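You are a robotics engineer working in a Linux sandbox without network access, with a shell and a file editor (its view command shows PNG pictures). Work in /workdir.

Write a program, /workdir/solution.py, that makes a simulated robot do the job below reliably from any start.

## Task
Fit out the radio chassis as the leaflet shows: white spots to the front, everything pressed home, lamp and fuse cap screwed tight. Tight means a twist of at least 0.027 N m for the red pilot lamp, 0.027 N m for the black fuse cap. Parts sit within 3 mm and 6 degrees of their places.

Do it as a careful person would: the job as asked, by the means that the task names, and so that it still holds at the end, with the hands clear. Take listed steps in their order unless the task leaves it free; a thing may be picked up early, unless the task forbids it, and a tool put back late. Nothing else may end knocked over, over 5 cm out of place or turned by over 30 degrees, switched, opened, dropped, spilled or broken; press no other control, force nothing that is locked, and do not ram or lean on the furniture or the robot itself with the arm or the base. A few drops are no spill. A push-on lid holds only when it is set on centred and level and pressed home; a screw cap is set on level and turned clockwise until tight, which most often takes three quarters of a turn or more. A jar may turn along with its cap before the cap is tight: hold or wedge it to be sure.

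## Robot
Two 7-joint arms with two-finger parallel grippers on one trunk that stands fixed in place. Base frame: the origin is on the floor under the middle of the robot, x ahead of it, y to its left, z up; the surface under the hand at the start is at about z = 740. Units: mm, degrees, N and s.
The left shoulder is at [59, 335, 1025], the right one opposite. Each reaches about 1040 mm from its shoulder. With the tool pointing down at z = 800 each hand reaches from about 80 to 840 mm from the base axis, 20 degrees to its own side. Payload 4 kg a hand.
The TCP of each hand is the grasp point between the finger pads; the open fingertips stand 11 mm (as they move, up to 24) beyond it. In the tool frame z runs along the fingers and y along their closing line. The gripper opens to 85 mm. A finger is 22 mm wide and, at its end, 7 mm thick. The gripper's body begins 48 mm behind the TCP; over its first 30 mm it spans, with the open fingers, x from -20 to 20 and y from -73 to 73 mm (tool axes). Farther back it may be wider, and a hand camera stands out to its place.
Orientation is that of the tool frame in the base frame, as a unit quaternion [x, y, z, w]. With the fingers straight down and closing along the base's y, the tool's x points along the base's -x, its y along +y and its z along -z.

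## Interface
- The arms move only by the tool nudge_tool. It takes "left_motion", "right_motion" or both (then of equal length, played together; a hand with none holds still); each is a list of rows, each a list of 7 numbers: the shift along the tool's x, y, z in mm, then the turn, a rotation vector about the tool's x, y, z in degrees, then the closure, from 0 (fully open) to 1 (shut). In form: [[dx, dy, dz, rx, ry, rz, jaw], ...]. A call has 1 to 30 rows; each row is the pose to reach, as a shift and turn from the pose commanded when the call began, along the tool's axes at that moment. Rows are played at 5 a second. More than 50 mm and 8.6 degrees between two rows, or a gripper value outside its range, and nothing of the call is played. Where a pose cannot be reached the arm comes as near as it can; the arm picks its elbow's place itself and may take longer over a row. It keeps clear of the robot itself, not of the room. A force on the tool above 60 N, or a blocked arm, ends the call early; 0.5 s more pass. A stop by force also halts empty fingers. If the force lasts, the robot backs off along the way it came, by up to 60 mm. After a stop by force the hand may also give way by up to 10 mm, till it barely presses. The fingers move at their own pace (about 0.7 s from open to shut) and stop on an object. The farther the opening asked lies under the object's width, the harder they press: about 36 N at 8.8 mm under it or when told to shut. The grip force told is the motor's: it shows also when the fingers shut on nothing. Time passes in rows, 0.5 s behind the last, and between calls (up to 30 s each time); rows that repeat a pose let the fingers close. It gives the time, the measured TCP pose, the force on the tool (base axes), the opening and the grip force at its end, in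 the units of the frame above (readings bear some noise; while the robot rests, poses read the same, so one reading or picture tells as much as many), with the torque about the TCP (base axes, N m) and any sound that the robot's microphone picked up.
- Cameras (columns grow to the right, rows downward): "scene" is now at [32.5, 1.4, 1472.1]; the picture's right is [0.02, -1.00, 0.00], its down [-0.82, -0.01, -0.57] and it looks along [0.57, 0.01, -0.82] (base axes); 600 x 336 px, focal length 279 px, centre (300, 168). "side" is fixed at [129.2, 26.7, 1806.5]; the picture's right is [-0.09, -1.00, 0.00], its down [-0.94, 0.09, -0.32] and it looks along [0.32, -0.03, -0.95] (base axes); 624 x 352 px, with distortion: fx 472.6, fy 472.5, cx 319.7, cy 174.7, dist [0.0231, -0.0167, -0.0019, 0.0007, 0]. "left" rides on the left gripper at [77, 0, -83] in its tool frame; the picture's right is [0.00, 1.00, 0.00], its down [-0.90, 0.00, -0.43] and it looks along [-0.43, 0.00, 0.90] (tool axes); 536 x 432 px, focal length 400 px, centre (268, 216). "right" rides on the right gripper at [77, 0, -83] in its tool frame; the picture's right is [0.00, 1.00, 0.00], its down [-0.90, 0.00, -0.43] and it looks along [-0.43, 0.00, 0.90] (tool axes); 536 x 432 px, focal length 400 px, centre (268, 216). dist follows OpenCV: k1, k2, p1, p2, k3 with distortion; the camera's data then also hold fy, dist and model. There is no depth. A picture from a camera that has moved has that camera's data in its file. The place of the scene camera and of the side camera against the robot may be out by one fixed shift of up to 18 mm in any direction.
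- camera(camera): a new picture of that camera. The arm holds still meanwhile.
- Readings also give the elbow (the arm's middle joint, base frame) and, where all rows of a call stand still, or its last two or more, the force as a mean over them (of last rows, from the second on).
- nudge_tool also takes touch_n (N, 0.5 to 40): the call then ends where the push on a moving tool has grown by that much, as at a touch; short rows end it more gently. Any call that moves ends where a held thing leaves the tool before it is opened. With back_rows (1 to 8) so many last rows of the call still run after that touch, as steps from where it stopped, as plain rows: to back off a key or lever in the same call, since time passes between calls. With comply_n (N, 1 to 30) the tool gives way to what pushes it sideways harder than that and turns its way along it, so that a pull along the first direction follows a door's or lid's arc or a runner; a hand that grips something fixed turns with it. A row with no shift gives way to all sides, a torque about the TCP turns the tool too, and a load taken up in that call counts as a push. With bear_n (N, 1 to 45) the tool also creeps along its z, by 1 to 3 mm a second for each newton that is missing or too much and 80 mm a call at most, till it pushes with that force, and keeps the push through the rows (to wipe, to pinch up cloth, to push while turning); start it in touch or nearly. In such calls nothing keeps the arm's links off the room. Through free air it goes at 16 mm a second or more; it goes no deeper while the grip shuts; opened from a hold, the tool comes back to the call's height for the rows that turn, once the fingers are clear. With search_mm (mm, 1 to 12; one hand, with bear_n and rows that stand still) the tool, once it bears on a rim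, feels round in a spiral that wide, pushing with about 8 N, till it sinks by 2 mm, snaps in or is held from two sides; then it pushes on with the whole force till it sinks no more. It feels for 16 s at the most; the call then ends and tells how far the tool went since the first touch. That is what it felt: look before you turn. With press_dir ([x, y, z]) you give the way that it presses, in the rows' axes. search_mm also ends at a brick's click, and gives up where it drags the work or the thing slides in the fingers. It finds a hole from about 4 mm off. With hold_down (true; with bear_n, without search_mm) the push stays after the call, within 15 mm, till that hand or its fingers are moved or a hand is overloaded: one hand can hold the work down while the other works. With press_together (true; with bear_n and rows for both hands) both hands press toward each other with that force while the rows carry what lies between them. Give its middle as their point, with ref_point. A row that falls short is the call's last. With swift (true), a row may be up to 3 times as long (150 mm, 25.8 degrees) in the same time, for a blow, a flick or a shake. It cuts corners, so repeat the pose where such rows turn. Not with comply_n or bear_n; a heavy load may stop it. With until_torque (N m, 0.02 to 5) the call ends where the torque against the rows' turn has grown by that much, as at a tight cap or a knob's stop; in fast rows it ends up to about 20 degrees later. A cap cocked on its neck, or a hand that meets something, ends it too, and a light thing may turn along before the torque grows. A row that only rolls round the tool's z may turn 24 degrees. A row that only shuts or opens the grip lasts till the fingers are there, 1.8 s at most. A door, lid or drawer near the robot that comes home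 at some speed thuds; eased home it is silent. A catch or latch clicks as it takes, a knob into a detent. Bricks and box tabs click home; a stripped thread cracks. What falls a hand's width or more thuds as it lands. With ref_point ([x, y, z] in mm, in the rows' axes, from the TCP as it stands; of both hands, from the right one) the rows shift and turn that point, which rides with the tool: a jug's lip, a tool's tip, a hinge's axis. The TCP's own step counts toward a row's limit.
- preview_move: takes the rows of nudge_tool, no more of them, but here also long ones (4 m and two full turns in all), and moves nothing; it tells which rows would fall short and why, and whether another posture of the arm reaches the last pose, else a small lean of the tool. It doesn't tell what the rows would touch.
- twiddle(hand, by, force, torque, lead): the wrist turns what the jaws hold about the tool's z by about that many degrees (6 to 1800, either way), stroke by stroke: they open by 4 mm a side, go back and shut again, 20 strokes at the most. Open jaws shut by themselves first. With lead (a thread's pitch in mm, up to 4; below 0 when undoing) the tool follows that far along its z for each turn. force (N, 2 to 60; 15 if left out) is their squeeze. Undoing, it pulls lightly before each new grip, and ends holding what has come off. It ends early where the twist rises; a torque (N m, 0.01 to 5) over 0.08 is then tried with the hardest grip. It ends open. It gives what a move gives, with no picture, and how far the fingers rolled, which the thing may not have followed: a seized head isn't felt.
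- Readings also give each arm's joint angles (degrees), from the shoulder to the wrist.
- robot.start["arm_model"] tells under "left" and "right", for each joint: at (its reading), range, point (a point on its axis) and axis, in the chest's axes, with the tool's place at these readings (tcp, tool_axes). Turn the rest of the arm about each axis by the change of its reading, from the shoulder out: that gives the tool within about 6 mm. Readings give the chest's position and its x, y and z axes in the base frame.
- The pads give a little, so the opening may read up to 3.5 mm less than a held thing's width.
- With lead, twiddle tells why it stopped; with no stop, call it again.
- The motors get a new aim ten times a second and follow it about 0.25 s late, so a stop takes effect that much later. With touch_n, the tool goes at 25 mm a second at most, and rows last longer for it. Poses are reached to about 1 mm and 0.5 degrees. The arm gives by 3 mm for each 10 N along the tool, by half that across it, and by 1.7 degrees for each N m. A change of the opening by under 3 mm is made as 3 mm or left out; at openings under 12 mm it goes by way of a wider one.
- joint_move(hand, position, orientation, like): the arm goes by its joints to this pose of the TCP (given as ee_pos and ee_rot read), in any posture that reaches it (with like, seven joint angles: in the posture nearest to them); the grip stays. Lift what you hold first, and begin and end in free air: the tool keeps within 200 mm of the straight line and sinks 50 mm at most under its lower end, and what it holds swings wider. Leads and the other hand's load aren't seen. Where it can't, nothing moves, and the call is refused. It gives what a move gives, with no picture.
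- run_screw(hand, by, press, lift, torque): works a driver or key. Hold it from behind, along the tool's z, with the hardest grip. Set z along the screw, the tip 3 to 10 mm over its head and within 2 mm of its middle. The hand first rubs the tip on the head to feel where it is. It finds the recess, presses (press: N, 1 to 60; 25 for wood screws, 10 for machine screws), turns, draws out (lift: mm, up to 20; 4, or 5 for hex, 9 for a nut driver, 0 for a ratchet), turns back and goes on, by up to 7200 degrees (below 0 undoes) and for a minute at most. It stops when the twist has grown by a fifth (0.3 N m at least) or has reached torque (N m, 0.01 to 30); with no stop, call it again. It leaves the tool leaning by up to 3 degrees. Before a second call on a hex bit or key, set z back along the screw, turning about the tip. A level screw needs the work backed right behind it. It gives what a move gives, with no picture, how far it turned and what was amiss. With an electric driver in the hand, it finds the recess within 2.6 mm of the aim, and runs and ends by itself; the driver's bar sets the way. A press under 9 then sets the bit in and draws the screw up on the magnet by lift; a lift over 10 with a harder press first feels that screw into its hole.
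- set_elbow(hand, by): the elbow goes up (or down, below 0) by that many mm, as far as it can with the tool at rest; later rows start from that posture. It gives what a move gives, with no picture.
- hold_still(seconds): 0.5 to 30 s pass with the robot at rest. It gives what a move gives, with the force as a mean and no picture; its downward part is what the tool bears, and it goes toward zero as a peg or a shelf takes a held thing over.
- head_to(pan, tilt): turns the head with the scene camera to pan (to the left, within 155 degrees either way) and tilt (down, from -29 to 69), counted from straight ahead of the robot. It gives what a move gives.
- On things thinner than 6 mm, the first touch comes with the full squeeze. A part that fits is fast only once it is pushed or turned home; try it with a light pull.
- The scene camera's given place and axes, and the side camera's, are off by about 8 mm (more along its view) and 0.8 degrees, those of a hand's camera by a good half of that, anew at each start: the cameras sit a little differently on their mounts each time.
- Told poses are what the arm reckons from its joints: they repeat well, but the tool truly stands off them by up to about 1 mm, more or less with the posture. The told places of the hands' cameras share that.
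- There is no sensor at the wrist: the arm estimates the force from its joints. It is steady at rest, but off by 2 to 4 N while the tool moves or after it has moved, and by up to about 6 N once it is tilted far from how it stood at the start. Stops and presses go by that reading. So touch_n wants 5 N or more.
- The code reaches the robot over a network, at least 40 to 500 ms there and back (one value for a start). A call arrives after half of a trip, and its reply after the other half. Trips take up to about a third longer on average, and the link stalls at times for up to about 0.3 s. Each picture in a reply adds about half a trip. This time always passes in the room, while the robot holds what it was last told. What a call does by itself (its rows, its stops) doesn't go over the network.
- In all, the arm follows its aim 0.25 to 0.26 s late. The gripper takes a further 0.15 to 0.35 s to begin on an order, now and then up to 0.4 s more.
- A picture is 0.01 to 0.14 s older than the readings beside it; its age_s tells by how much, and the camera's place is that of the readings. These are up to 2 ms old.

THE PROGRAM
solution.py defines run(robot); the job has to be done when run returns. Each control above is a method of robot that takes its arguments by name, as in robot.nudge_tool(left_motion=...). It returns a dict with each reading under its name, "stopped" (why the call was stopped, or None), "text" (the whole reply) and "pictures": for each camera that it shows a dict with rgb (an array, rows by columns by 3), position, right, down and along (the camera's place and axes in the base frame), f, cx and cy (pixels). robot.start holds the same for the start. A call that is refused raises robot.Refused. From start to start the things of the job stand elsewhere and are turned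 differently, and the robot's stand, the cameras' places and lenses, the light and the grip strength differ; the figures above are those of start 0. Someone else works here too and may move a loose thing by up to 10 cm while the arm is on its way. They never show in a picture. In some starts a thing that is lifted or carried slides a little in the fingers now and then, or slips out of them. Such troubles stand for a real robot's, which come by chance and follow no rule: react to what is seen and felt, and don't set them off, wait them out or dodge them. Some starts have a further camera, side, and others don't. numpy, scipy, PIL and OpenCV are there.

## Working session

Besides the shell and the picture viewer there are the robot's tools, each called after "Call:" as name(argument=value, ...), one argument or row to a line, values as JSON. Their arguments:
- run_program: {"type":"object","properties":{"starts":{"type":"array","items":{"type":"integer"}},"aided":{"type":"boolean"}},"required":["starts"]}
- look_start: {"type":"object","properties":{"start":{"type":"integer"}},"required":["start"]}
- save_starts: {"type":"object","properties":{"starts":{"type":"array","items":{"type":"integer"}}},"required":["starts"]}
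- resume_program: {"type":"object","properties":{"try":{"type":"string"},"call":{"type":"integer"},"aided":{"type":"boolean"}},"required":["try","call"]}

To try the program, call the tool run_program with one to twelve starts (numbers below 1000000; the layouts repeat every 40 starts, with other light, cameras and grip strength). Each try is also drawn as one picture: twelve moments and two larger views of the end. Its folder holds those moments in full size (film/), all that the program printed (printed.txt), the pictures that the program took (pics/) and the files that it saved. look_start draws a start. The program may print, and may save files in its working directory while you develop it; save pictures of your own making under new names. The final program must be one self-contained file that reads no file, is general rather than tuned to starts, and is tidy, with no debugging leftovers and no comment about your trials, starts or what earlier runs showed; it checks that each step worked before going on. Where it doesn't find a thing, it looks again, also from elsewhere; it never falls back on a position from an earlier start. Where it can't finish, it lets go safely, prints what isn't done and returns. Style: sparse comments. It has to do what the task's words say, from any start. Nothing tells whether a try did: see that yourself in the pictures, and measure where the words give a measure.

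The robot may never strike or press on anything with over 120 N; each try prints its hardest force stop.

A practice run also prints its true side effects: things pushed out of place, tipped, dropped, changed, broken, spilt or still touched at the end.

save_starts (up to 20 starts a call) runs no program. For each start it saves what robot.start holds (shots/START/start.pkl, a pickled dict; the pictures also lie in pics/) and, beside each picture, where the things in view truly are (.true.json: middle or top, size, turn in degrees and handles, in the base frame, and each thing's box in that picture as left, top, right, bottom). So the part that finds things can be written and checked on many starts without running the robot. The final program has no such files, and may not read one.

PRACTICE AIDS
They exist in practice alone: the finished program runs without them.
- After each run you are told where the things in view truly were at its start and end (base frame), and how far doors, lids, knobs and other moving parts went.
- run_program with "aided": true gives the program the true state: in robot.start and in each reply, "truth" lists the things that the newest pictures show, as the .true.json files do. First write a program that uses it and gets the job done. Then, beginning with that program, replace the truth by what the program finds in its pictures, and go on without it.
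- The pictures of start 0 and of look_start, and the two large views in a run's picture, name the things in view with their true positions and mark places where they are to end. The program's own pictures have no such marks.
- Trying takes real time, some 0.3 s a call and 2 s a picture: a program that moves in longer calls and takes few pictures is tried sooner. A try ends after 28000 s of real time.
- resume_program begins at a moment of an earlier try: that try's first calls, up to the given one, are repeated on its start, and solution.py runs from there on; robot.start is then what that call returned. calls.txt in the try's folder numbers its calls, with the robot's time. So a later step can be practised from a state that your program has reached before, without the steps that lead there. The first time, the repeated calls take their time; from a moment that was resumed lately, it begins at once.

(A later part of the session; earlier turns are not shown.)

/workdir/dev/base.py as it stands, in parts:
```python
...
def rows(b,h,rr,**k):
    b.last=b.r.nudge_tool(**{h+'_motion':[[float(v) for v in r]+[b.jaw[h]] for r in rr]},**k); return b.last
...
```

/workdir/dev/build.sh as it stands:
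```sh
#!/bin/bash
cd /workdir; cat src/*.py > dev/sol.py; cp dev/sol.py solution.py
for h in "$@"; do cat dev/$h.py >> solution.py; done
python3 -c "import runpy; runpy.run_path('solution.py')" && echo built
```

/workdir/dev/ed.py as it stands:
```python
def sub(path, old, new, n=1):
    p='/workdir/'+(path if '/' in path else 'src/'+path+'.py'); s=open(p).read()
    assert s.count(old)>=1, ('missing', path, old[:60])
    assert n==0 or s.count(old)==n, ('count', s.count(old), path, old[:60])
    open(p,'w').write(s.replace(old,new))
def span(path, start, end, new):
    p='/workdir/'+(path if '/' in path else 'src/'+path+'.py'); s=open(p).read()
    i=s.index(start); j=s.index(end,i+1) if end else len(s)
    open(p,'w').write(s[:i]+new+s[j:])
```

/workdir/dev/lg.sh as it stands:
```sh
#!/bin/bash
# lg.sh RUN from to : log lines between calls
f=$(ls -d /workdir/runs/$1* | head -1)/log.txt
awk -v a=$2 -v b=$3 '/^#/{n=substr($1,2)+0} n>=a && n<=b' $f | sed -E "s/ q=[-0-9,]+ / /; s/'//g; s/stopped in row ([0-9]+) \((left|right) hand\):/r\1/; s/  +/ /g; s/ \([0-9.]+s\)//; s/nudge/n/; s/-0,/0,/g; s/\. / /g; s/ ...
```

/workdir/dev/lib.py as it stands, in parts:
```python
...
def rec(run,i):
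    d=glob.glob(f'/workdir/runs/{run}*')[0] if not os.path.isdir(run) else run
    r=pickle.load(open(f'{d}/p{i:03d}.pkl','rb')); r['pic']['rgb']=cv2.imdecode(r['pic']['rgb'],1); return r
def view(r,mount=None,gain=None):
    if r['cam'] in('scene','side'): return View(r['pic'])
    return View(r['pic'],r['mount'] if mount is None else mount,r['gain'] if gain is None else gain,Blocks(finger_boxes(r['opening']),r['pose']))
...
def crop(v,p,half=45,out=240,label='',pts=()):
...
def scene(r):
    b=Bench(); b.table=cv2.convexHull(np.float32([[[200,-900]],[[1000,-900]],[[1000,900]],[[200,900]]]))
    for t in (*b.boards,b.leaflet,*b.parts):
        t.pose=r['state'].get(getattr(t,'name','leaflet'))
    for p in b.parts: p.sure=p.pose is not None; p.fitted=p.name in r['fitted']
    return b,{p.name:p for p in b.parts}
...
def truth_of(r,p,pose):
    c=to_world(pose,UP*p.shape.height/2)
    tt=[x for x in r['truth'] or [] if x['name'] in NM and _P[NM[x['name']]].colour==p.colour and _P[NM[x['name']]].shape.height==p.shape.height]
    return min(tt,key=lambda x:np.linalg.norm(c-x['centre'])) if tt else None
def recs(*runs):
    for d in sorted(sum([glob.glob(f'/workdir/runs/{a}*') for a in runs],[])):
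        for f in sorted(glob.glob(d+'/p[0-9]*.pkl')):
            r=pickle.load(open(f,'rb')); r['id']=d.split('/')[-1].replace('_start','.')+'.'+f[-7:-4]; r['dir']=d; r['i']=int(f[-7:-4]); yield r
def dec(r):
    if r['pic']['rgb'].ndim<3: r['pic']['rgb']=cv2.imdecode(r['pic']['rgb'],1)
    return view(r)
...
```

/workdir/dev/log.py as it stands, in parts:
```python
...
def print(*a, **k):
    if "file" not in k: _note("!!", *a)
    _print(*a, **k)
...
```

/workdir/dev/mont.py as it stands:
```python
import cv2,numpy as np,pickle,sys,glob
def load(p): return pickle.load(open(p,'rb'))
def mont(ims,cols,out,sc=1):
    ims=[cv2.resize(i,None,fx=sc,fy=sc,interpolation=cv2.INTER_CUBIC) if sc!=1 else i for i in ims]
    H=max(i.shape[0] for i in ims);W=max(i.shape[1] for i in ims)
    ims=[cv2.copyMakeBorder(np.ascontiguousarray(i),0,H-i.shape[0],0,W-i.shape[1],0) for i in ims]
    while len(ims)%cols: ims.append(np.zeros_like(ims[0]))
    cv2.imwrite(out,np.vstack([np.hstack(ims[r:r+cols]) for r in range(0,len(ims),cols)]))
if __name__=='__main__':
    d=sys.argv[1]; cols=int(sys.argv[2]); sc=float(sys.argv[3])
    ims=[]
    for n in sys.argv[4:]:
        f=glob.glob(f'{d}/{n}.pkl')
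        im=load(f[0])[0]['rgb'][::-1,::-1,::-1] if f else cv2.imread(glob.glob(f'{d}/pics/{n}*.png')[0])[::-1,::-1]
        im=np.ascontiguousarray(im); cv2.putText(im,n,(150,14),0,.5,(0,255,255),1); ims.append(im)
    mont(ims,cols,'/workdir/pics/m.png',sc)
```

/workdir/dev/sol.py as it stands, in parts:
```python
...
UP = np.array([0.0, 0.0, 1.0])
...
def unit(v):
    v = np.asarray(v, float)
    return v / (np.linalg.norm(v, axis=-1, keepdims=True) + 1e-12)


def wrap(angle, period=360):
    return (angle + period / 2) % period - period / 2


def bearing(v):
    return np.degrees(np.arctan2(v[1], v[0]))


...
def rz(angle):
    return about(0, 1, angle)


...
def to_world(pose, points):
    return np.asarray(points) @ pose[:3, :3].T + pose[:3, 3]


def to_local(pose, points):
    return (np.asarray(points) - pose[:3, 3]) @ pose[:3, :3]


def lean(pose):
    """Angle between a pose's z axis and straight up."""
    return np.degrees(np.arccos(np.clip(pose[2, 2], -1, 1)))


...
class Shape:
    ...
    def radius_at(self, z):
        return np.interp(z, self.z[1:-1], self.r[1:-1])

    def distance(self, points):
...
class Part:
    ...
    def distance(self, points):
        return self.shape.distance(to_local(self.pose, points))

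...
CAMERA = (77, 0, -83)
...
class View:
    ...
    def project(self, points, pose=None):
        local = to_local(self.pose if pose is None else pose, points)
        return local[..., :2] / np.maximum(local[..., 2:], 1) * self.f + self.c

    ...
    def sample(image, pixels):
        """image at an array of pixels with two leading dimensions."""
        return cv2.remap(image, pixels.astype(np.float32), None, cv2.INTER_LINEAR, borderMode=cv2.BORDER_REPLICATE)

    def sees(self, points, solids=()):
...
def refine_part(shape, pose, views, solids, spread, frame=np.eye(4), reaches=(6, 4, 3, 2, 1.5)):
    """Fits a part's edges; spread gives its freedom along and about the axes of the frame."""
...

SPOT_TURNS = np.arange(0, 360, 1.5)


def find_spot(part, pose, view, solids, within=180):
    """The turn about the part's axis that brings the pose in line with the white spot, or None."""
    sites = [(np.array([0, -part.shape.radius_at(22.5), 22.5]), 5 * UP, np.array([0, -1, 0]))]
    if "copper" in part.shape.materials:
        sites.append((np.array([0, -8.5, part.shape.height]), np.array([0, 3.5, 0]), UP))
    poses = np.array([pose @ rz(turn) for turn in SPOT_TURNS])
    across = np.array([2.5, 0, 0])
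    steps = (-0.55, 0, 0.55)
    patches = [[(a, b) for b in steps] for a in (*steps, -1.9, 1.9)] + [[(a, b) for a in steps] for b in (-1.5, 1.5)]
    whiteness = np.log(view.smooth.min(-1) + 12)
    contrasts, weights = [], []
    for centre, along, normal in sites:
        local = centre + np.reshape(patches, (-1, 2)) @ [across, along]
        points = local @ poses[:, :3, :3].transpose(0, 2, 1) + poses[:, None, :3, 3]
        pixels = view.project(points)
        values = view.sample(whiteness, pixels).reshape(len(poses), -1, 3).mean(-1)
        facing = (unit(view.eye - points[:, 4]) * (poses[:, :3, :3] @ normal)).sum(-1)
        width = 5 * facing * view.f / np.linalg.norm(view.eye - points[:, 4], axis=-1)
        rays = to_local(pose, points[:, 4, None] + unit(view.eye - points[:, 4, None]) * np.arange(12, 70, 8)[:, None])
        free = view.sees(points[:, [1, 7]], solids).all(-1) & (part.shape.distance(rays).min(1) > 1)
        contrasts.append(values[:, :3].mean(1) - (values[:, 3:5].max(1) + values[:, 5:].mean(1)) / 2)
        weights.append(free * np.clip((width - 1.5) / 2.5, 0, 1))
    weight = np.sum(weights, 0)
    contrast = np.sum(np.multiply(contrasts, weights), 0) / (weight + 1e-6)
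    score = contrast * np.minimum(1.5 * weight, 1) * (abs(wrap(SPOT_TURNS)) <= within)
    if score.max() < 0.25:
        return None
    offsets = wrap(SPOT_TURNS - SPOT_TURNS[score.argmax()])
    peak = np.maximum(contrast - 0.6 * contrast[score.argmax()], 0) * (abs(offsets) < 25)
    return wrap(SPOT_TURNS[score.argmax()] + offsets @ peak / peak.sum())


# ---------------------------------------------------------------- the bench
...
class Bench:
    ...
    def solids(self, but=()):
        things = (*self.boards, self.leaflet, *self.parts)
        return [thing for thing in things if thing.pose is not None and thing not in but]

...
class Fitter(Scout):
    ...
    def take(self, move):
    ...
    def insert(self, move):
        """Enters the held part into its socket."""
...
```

View /workdir/pics/m.png

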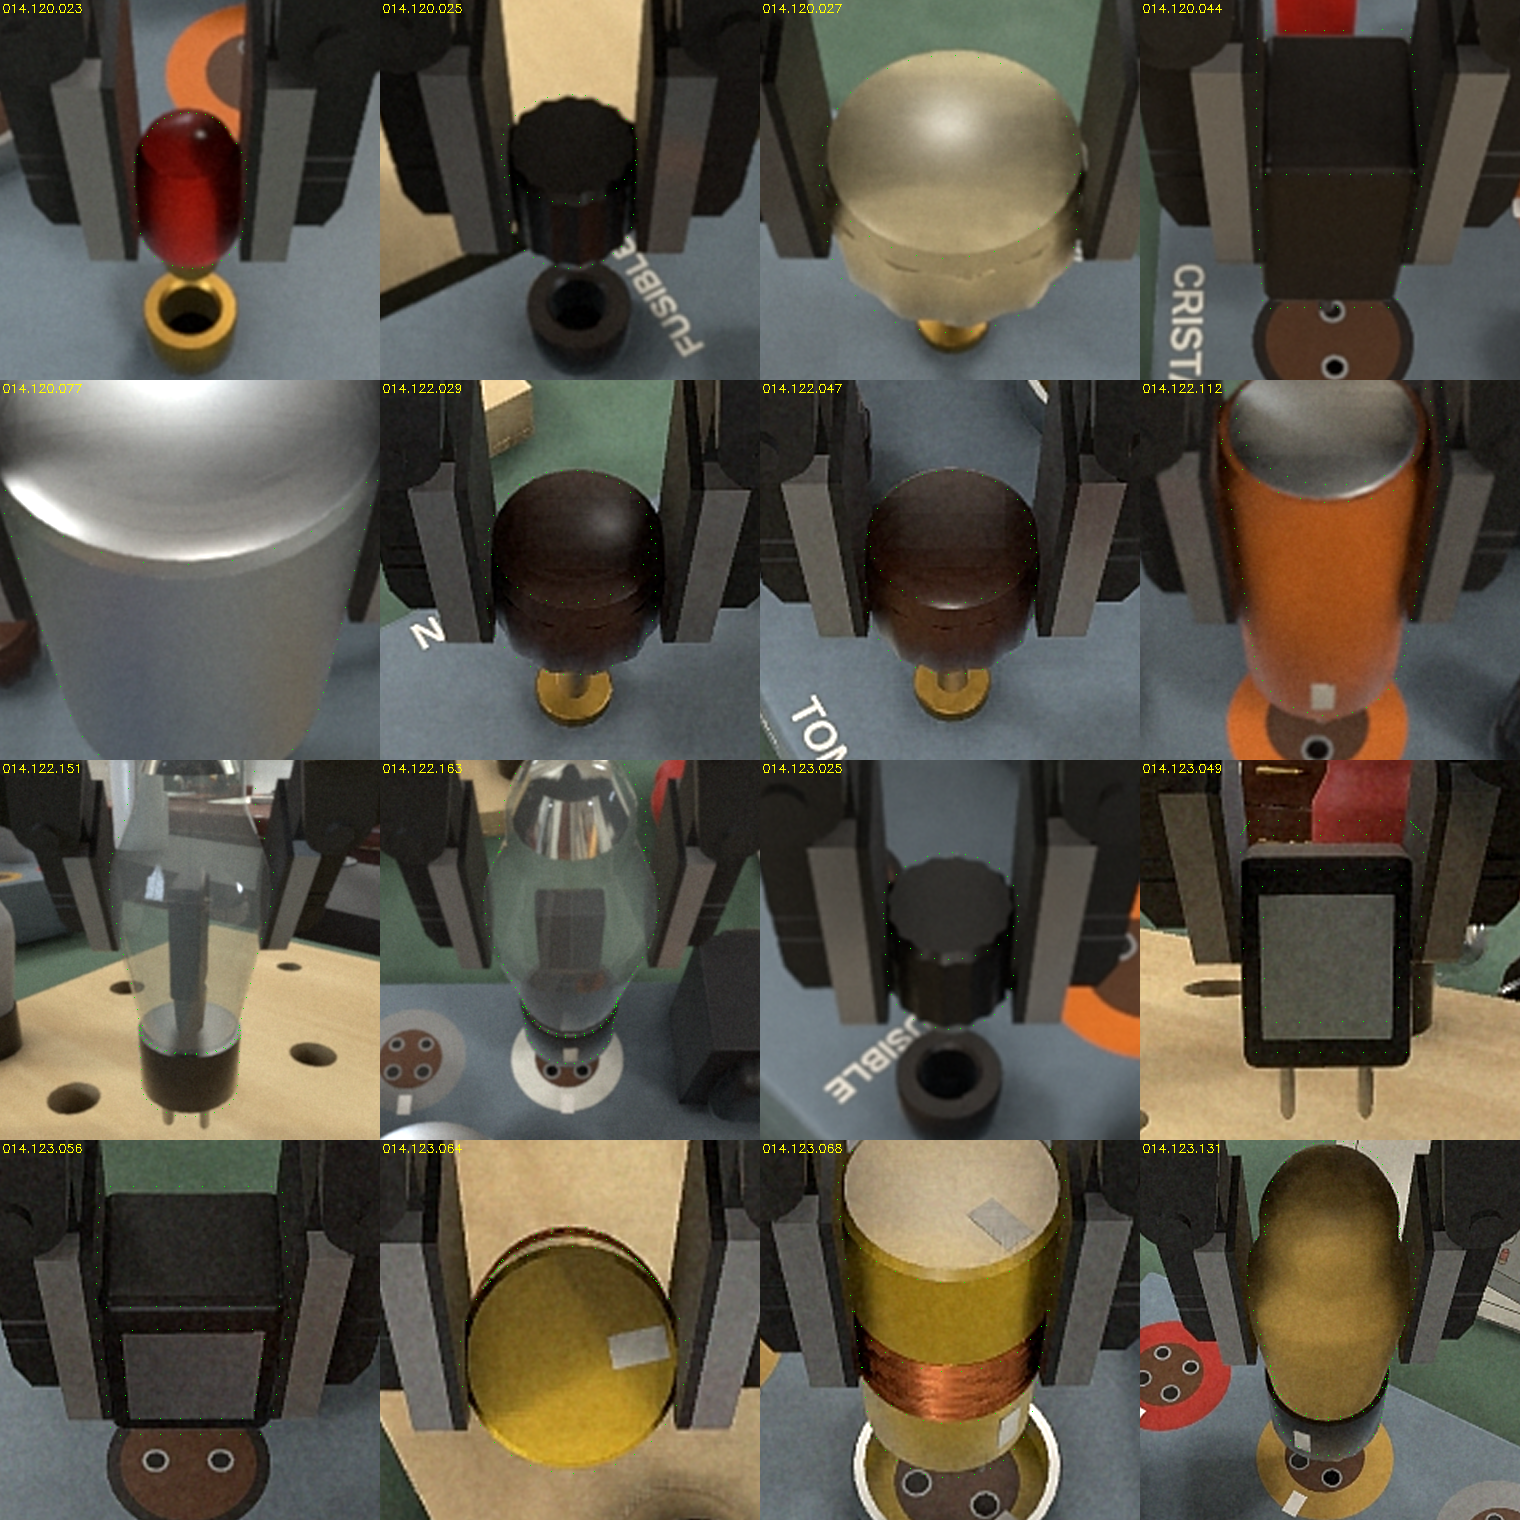

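```bash
cd /workdir && cat > /tmp/v.py <<'E'
import sys,re; sys.path.insert(0,'/workdir/dev')
from lib import *
ims=[]
for s in (120,122,123):
    d=f'/workdir/runs/014_start{s}'
    for l in open(d+'/log.txt'):
        m=re.match(r'#\d+ PIC(\d+)',l)
        if m: i=int(m[1])
        m=re.match(r'    spot (.*) (-?[\d.]+)$',l)
        if m:
            r=rec(d,i); v=view(r); b,P=scene(r); p=P[m[1]]
            if lean(p.pose)<45: continue
            pose=p.pose if r['load'] else refine_part(p.shape,p.pose,[v],[],(2,2,.3,.6,.6,4))[0]
            t=find_spot(p,pose,v,[])
            if t is None: continue
            ims.append(crop(v,to_world(pose,UP*30),38,250,f'{s}.{i} {m[2]} {t:.0f}',[(to_world(pose@rz(t),[(x,-15,z) for x in(-3,3) for z in np.arange(17,28,.3)]),(0,0,255))]))
print(len(ims)); mont(ims[:30],6,'/workdir/pics/m.png',1)
E
python3 /tmp/v.py
```

```text
21
```

View /workdir/pics/m.png

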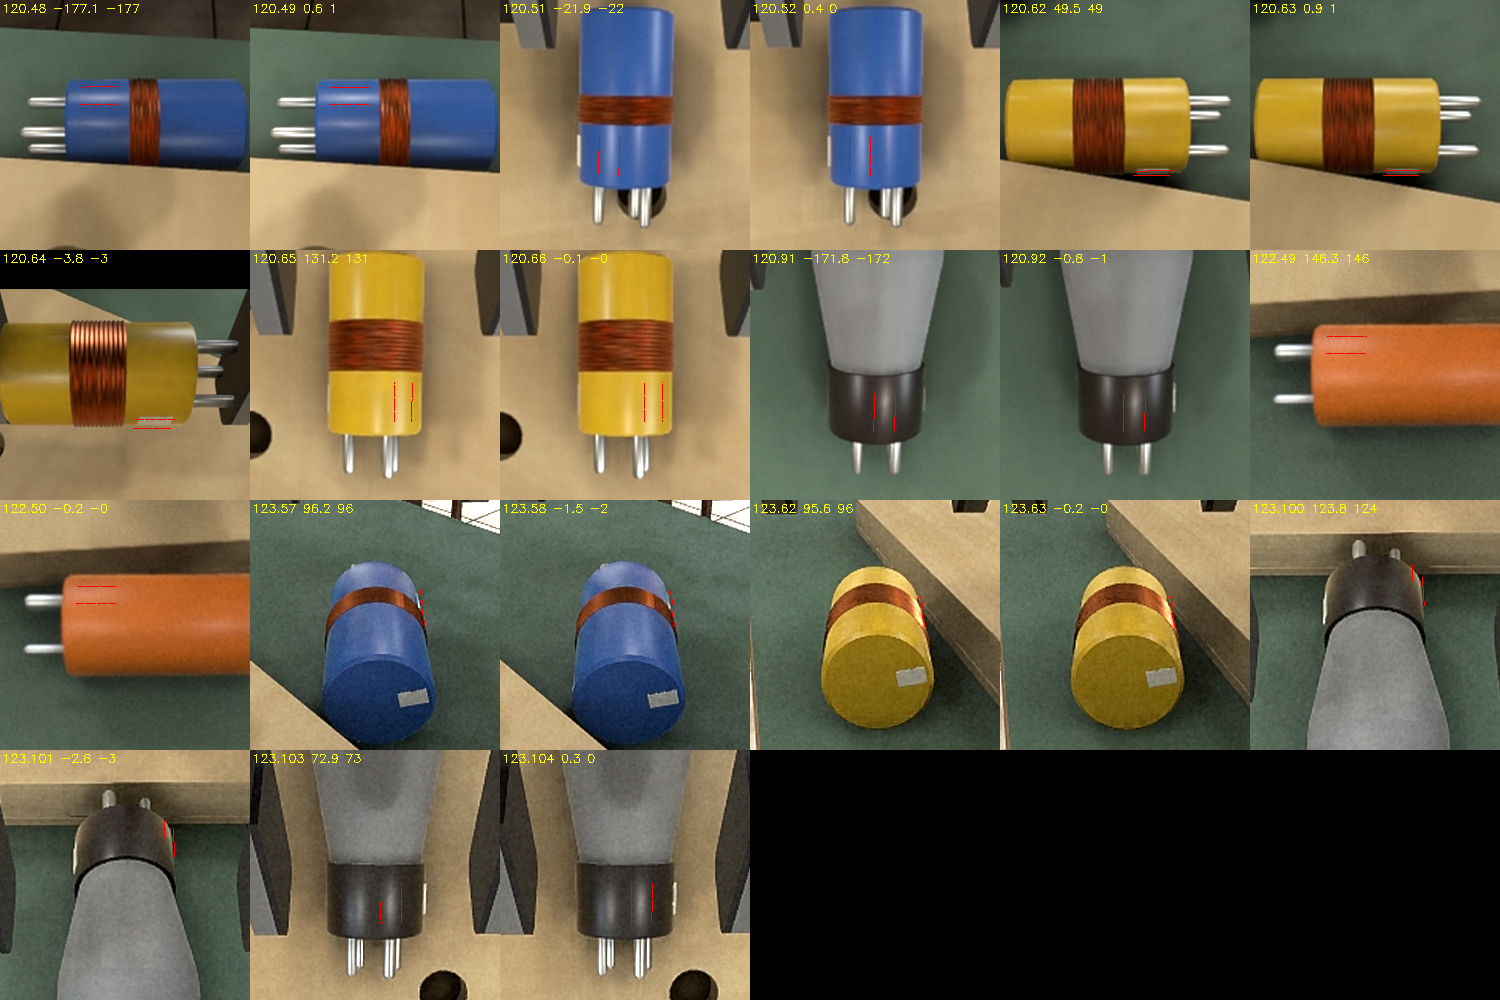

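```bash
cd /workdir
cat > dev/mk_spot.py <<'E'
from lib import *
out=[]
for r in recs(*sys.argv[1:]):
    if r['cam']=='scene' or not r['truth'] or len(r['state'])<12: continue
    b,P=scene(r); v=None
    for p in b.parts:
        if p.period!=360 or p.pose is None or p.fitted: continue
        x=truth_of(r,p,p.pose)
        if not x or x['tilt']>4 or 'yaw' not in x or lean(p.pose)>3 or np.linalg.norm(to_world(p.pose,UP*p.shape.height/2)-x['centre'])>3: continue
        if np.linalg.norm(to_world(r['pose'],CAMERA)-p.centre)>230: continue
        v=v or dec(r)
        if not v.sees(to_world(p.pose,[[0,0,10],[20,0,20],[-20,0,20],[0,20,20],[0,-20,20]]),[b.chassis]).sum()>3: continue
        held=r['load']==p.name
        pose=p.pose if held else refine_part(p.shape,p.pose,[v],b.solids([p]),(2,2,.3,.6,.6,4))[0]
        pose=pose@rz(x['yaw']-bearing(pose[:3,0]))
        out.append((r['dir'],r['i'],r['id'],p.name,held,pose))
pickle.dump(out,open('/workdir/dev/spots.pkl','wb')); print(len(out))
E
cat > dev/t_spot.py <<'E'
from lib import *
D=pickle.load(open('/workdir/dev/spots.pkl','rb')); rows=[]; ims=[]
for d,i,id_,name,held,pose in D:
    r=rec(d,i); v=view(r); b,P=scene(r); p=P[name]
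    e=to_local(pose,v.eye)-22*UP; az=wrap(bearing(e)+90); el=np.degrees(np.arctan2(e[2],np.hypot(*e[:2])))
    t=find_spot(p,pose,v,[] if held else b.solids([p]))
    rows.append((name.split()[-1],held,az,el,t,id_))
    if (t is None and abs(az)<55) or (t is not None and abs(t)>3): ims.append(crop(v,to_world(pose,UP*35),30,200,f'{id_[4:]} {az:.0f} {t and round(t)}',[(to_world(pose@rz(t or 0),[(x,-15,z) for x in(-2.5,2.5) for z in np.arange(17.5,27.5,1.5)]),(0,0,255))]))
for k in('capacitor','coil','valve'):
  for h in(0,1):
    print(k,h,' '.join(f"{a:.0f}/{e:.0f}:{'-' if t is None else round(t,1)}" for n,hh,a,e,t,_ in sorted(rows,key=lambda r:r[2]) if n==k and hh==h and (t is not None or abs(a)<75)))
if ims: mont(ims[:40],8,'/workdir/pics/m.png',1)
E
python3 dev/mk_spot.py 014 && python3 dev/t_spot.py
```

```text
137
capacitor 0 -6/65:-1.2 -2/66:0.3 -1/66:0.8 12/66:-0.3 38/51:-0.5
capacitor 1 -5/56:3.5 12/59:-2.2
coil 0 -172/68:0.4 -133/53:4.4 -121/47:-4.9 -120/48:0.4 -120/48:4.4 -120/47:-2.8 -120/48:4.2 -91/50:8.3 -78/66:4.2 -75/84:1.5 -74/75:2.1 -73/75:2.2 -65/53:- -61/77:-18.3 -53/53:- -45/17:-2.5 -33/66:2.9 -31/63:2.1 -9/81:0.6 -6/65:1.4 -5/65:0.4 -5/64:-0.2 -5/65:0.1 -4/66:0.2 6/65:-0.6 10/86:-1.0 10/66:-2.2 10/86:-1.3 14/67:-1.7 18/71:-1.7 25/65:-2.5 33/60:-3.6 53/16:-1.1 53/54:-7.0 55/50:-0.8 55/66:-4.7 57/74:-2.4 60/49:- 62/13:0.4 75/86:-6.1 86/71:-3.5 153/65:-2.5 161/70:-1.4
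coil 1 -43/58:4.2 -43/58:6.8 -43/58:7.4 11/56:-0.3 11/58:-2.2 26/57:-3.6 27/58:-2.0 27/57:-5.7
valve 0 -74/62:- -74/62:- -69/10:- -53/56:- -44/61:- -44/63:- -40/62:0.7 -32/68:1.6 -30/57:-0.1 -19/78:- -14/62:-0.4 -13/62:-0.9 -9/47:-0.6 -4/61:-0.3 -1/62:0.1 11/67:-1.0 16/62:-0.3 16/63:-1.7 27/67:-4.1 28/67:-4.1 29/67:-1.3 30/61:-2.2 36/40:-2.3 42/67:- 46/62:- 47/62:- 59/77:-
valve 1 -30/61:1.4 11/60:-0.3 22/60:-5.5 24/60:-6.7 26/61:0.8 41/59:-5.8
```

View /workdir/pics/m.png

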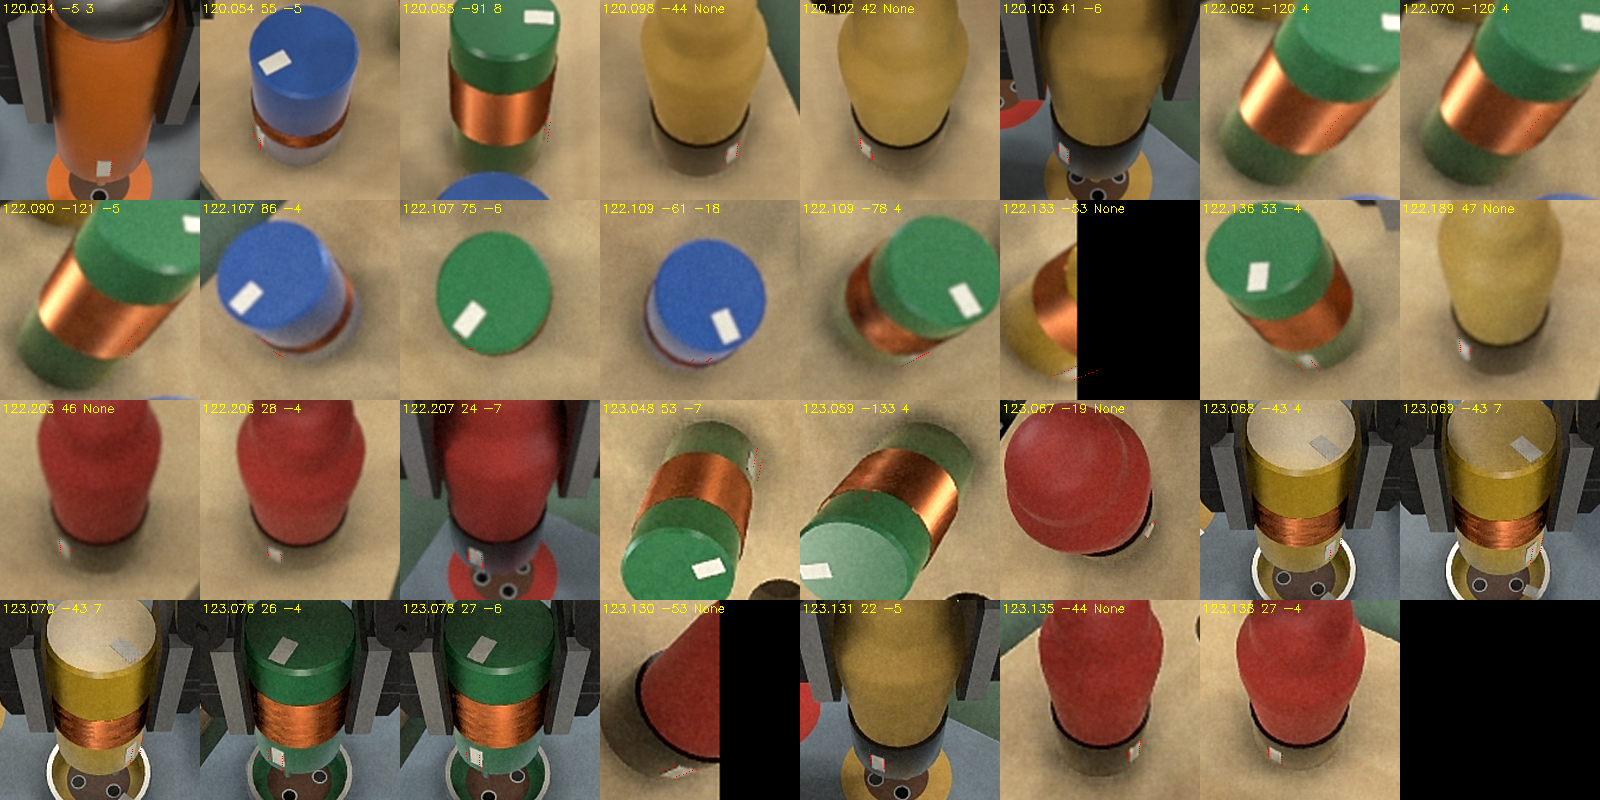

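```bash
cd /workdir && cat > /tmp/e.py <<'E'
import sys; sys.path.insert(0,'/workdir/dev')
from ed import *
span('d_find','SPOT_TURNS = ',None,'''SPOT_TURNS = np.arange(0, 360, 1.5)
PROUD = [1.0, 0.8]


def find_spot(part, pose, view, solids, within=180):
    """The turn about the part's axis that brings the pose in line with the white spot, or None."""
    sites = [(np.array([0, -part.shape.radius_at(22.5) - PROUD[0], 22.5]), 5 * UP, np.array([0, -1, 0]))]
    if "copper" in part.shape.materials:
        sites.append((np.array([0, -8.5, part.shape.height + PROUD[1]]), np.array([0, 3.5, 0]), UP))
    poses = np.array([pose @ rz(turn) for turn in SPOT_TURNS])
    across = np.array([2.5, 0, 0])
    steps = (-0.55, 0, 0.55)
    patches = [[(a, b) for b in steps] for a in (*steps, -1.9, 1.9)] + [[(a, b) for a in steps] for b in (-1.7, 1.7)]
    whiteness = np.log(view.smooth.min(-1) + 12)
    score = np.zeros(len(poses))
    for centre, along, normal in sites:
        local = centre + np.reshape(patches, (-1, 2)) @ [across, along]
        points = local @ poses[:, :3, :3].transpose(0, 2, 1) + poses[:, None, :3, 3]
        pixels, toward = view.project(points), unit(view.eye - points[:, 4, None])
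        values = view.sample(whiteness, pixels).reshape(len(poses), -1, 3).mean(-1)
        size = np.linalg.norm(pixels[:, [1, 3]] - pixels[:, [7, 5]], axis=-1).min(1)
        rays = to_local(pose, points[:, 4, None] + toward * np.arange(12, 70, 8)[:, None])
        shown = view.sees(points[:, [1, 7]], solids).all(-1) & (part.shape.distance(rays).min(1) > 1) & (size > 2)
        shown &= (toward[:, 0] * (poses[:, :3, :3] @ normal)).sum(-1) > 0.1
        contrast = values[:, :3].mean(1) - (values[:, 3:5].mean(1) + values[:, 5:].mean(1)) / 2
        framed = values[:, :3].mean(1) - np.maximum(values[:, 3:5].max(1), values[:, 5:].mean(1))
        best = np.argmax(framed * shown * (abs(wrap(SPOT_TURNS)) <= within))
        if framed[best] > 0.2 and np.take(shown, best + np.arange(-3, 4), mode="wrap").all():
            near = abs(wrap(SPOT_TURNS - SPOT_TURNS[best])) < 25
            score += np.maximum(contrast - 0.6 * contrast[best], 0) * near
    if not score.any():
        return None
    offsets = wrap(SPOT_TURNS - SPOT_TURNS[score.argmax()])
    return wrap(SPOT_TURNS[score.argmax()] + np.average(offsets, weights=score * (abs(offsets) < 25)))
''')
sub('dev/mk_spot.py','pose=p.pose if held else','pose=refine_part(p.shape,p.pose,[v],[],(.6,.5,.3,.3,.4,1),r["pose"],(4,3,2,1.5))[0] if held else')
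E
python3 /tmp/e.py; dev/build.sh log; python3 dev/mk_spot.py 014; cat > /tmp/t.py <<'E'
import sys; sys.path.insert(0,'/workdir/dev')
from lib import *
D=pickle.load(open('/workdir/dev/spots.pkl','rb')); R={}
for d,i,id_,name,held,pose in D:
    r=rec(d,i); v=view(r); b,P=scene(r); p=P[name]
    e=to_local(pose,v.eye)-22*UP; az=wrap(bearing(e)+90)
    for pr in [(a,c) for a in(.5,.75,1,1.3) for c in (.3,.7,1.1)]:
        PROUD[:]=pr
        t=find_spot(p,pose,v,[] if held else b.solids([p]))
        if t is not None: R.setdefault((pr,'coil' in name),[]).append((np.sin(np.radians(az)),t))
for k,x in sorted(R.items(),key=lambda k:k[0][::-1]):
    x=np.array(x); ok=abs(x[:,1])<10; print(k,len(x),(~ok).sum(),np.polyfit(*x[ok].T,1),np.std(x[ok,1]).round(2))
E
python3 /tmp/t.py
```

```text
built
137
((0.5, 0.3), False) 34 0 [-1.81 -0.57] 1.72
((0.5, 0.7), False) 34 0 [-1.81 -0.57] 1.72
((0.5, 1.1), False) 34 0 [-1.81 -0.57] 1.72
((0.75, 0.3), False) 35 1 [-0.8 -0.6] 1.51
((0.75, 0.7), False) 35 1 [-0.8 -0.6] 1.51
((0.75, 1.1), False) 35 1 [-0.8 -0.6] 1.51
((1, 0.3), False) 31 0 [ 0.18 -0.63] 1.49
((1, 0.7), False) 31 0 [ 0.18 -0.63] 1.49
((1, 1.1), False) 31 0 [ 0.18 -0.63] 1.49
((1.3, 0.3), False) 28 0 [ 1.15 -0.57] 1.57
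((1.3, 0.7), False) 28 0 [ 1.15 -0.57] 1.57
((1.3, 1.1), False) 28 0 [ 1.15 -0.57] 1.57
((0.5, 0.3), True) 45 1 [-1.88 -0.6 ] 2.78
((0.5, 0.7), True) 45 2 [-0.8  -0.59] 2.17
((0.5, 1.1), True) 45 3 [ 0.19 -0.55] 1.81
((0.75, 0.3), True) 45 1 [-1.73 -0.54] 2.88
((0.75, 0.7), True) 45 2 [-0.59 -0.54] 2.26
((0.75, 1.1), True) 45 3 [ 0.45 -0.48] 1.92
((1, 0.3), True) 45 2 [-1.58 -0.49] 3.04
((1, 0.7), True) 45 3 [-0.43 -0.48] 2.47
((1, 1.1), True) 45 4 [ 0.68 -0.45] 2.13
((1.3, 0.3), True) 45 3 [-1.86 -0.62] 3.06
((1.3, 0.7), True) 45 4 [-0.65 -0.57] 2.48
((1.3, 1.1), True) 45 5 [ 0.51 -0.52] 2.14
```

```bash
cd /workdir && cat > /tmp/e.py <<'E'
import sys; sys.path.insert(0,'/workdir/dev')
from ed import *
sub('d_find','PROUD = [1.0, 0.8]\n','')
sub('d_find','PROUD[0]','0.85'); sub('d_find','PROUD[1]','0.95')
E
python3 /tmp/e.py; dev/build.sh log; python3 dev/t_spot.py
```

```text
built
capacitor 0 -6/65:- -2/66:-0.1 -1/66:- 12/66:-0.0 38/51:1.9
capacitor 1 -5/56:3.4 13/59:0.8
coil 0 -172/68:-0.2 -133/53:1.0 -121/47:-13.3 -120/48:-5.8 -120/48:-1.9 -120/47:-10.1 -120/48:-2.0 -91/50:1.3 -78/66:0.6 -75/84:0.6 -74/75:-0.3 -73/75:-0.1 -65/53:- -61/77:-20.3 -53/53:- -45/17:- -33/66:-0.6 -31/63:-0.1 -9/81:0.2 -6/65:1.3 -5/65:-0.5 -5/64:-0.3 -5/65:-0.7 -4/66:-0.4 6/65:-0.5 10/86:-1.1 10/66:-1.7 10/86:-1.3 14/67:-0.4 18/71:-0.2 25/65:-0.6 33/60:-1.1 53/16:- 53/54:-0.0 55/50:- 55/66:-0.1 57/74:-0.7 60/49:3.8 62/13:6.1 75/86:-5.9 86/71:-1.1 153/65:-0.7 161/70:-0.3
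coil 1 -43/58:- -43/58:1.1 -43/58:1.3 10/57:-0.5 11/58:-0.6 26/57:-1.6 27/58:-1.6 28/57:-2.2
valve 0 -74/62:- -74/62:- -69/10:- -53/56:1.2 -44/61:-0.7 -44/63:-0.7 -40/62:-2.0 -32/68:-0.0 -30/57:-1.6 -19/78:- -14/62:-1.2 -13/62:-1.7 -9/47:-1.3 -4/61:-0.5 -1/62:0.0 11/67:-0.8 16/62:0.3 16/63:-1.0 27/67:-2.9 28/67:-2.6 29/67:0.2 30/61:-0.8 36/40:-0.1 42/67:-0.1 46/62:-1.8 47/62:-0.6 59/77:-
valve 1 -30/61:0.1 10/60:-0.6 22/60:-2.8 24/60:-3.3 26/61:1.8 41/59:-3.3 146/74:131.4
```

View /workdir/pics/m.png

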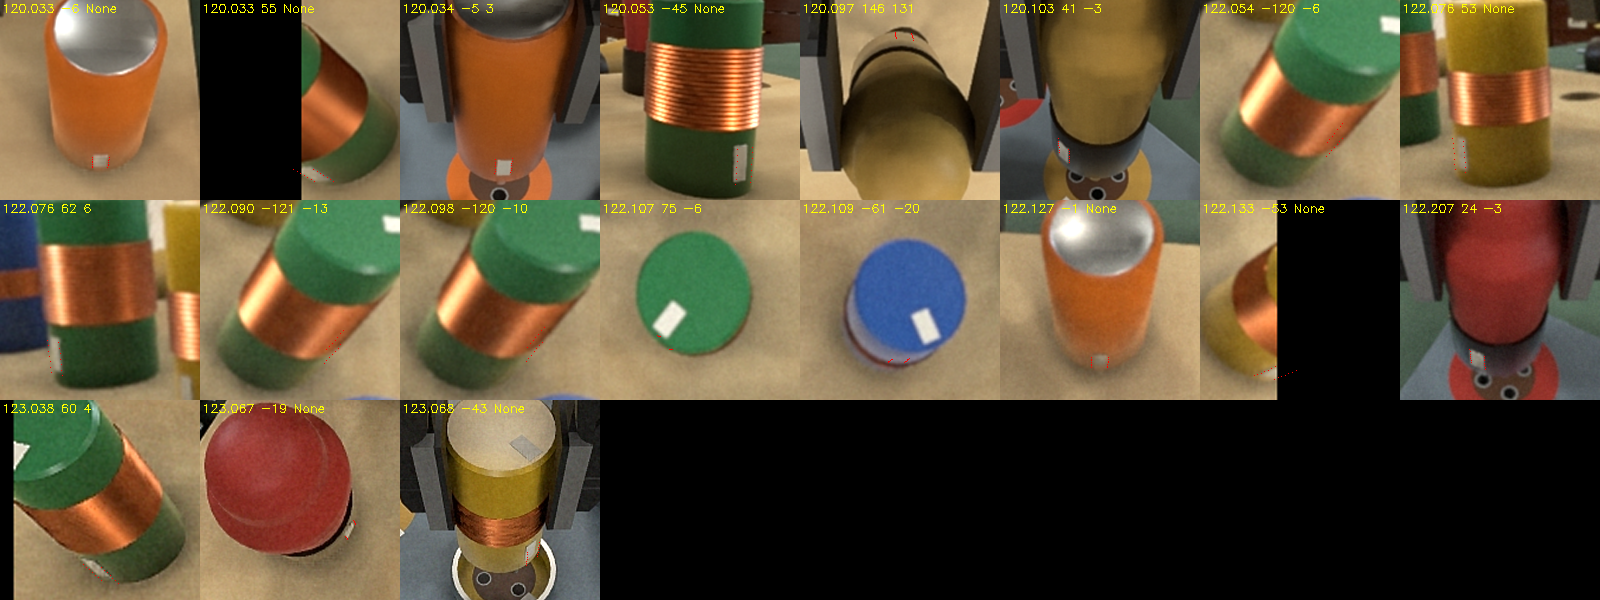

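```bash
cd /workdir && cat > /tmp/e.py <<'E'
import sys; sys.path.insert(0,'/workdir/dev')
from ed import *
sub('d_find','whiteness = np.log(view.smooth.min(-1) + 12)','whiteness = 2 * np.log(view.smooth.min(-1) + 20) - np.log(view.smooth.max(-1) + 20)')
sub('d_find','framed[best] > 0.2 ','framed[best] > 0.3 ')
E
python3 /tmp/e.py; dev/build.sh log; sed -i 's/^        if framed\[best\] > 0.3 /        DBG.append((round(framed[best],2),wrap(SPOT_TURNS[best]),shown[best]))\n&/; s/^SPOT_TURNS = /DBG=[]\n&/' dev/sol.py; cat dev/t_spot.py > /tmp/t.py; cat >> /tmp/t.py <<'E'
print('true',sorted(float(f"{f:.2f}") for f,t,s in DBG if s and abs(t)<12)[:25]); print('false',sorted(float(f"{f:.2f}") for f,t,s in DBG if s and abs(t)>=12)[::-1][:15])
E
PYTHONPATH=dev python3 /tmp/t.py
```

```text
builtTraceback (most recent call last):
  File "/tmp/t.py", line 1, in <module>
    from lib import *
  File "/workdir/dev/lib.py", line 3, in <module>
    from sol import *
  File "/workdir/dev/sol.py", line 10, in <module>
    import cv2
ModuleNotFoundError: No module named 'cv2'
```

```bash
cd /workdir && cp /tmp/t.py dev/tmp.py && python3 dev/tmp.py
```

```text
capacitor 0 -6/65:- -2/66:0.1 -1/66:- 12/66:0.4 38/51:2.1
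capacitor 1 -5/56:3.5 13/59:0.6
coil 0 -172/68:-0.2 -133/53:1.0 -121/47:-13.4 -120/48:-5.8 -120/48:-1.7 -120/47:-10.0 -120/48:-2.0 -109/13:-178.5 -91/50:1.2 -78/66:0.6 -75/84:0.6 -74/75:-0.3 -73/75:-0.1 -65/53:- -61/77:-20.2 -53/53:- -45/17:- -33/66:-0.6 -31/63:-0.1 -9/81:0.2 -6/65:1.1 -5/65:-0.5 -5/64:-0.3 -5/65:-0.6 -4/66:-0.5 6/65:-0.5 10/86:-1.1 10/66:-1.6 10/86:-1.3 14/67:-0.5 18/71:-0.2 25/65:-0.6 33/60:-1.1 53/16:- 53/54:-0.1 55/50:- 55/66:-0.2 57/74:-0.6 60/49:4.2 62/13:6.7 75/86:-5.8 86/71:-1.1 153/65:-0.8 161/70:-0.3
coil 1 -43/58:- -43/58:2.2 -43/58:- 10/57:-0.5 11/58:-0.6 26/57:-1.4 27/58:-1.3 28/57:-1.8
valve 0 -74/62:- -74/62:- -69/10:- -53/56:1.1 -44/61:-0.7 -44/63:-0.8 -40/62:-2.0 -32/68:0.1 -30/57:-1.6 -19/78:- -14/62:-1.1 -13/62:-1.7 -9/47:-1.3 -4/61:-0.4 -1/62:-0.1 11/67:-0.7 16/62:0.3 16/63:-1.0 27/67:-2.6 28/67:-2.4 29/67:0.2 30/61:-0.8 36/40:-0.1 42/67:-0.0 46/62:-1.7 47/62:-0.6 59/77:-
valve 1 -30/61:- 10/60:-0.7 22/60:-3.1 24/60:-3.6 26/61:0.0 41/59:-3.6
true [0.02, 0.08, 0.1, 0.12, 0.13, 0.16, 0.17, 0.17, 0.18, 0.18, 0.19, 0.19, 0.19, 0.2, 0.22, 0.22, 0.23, 0.23, 0.25, 0.25, 0.25, 0.29, 0.29, 0.31, 0.31]
false [1.14, 0.94, 0.78, 0.62, 0.49, 0.4, 0.3, 0.29, 0.26, 0.26, 0.25, 0.25, 0.24, 0.24, 0.22]
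```

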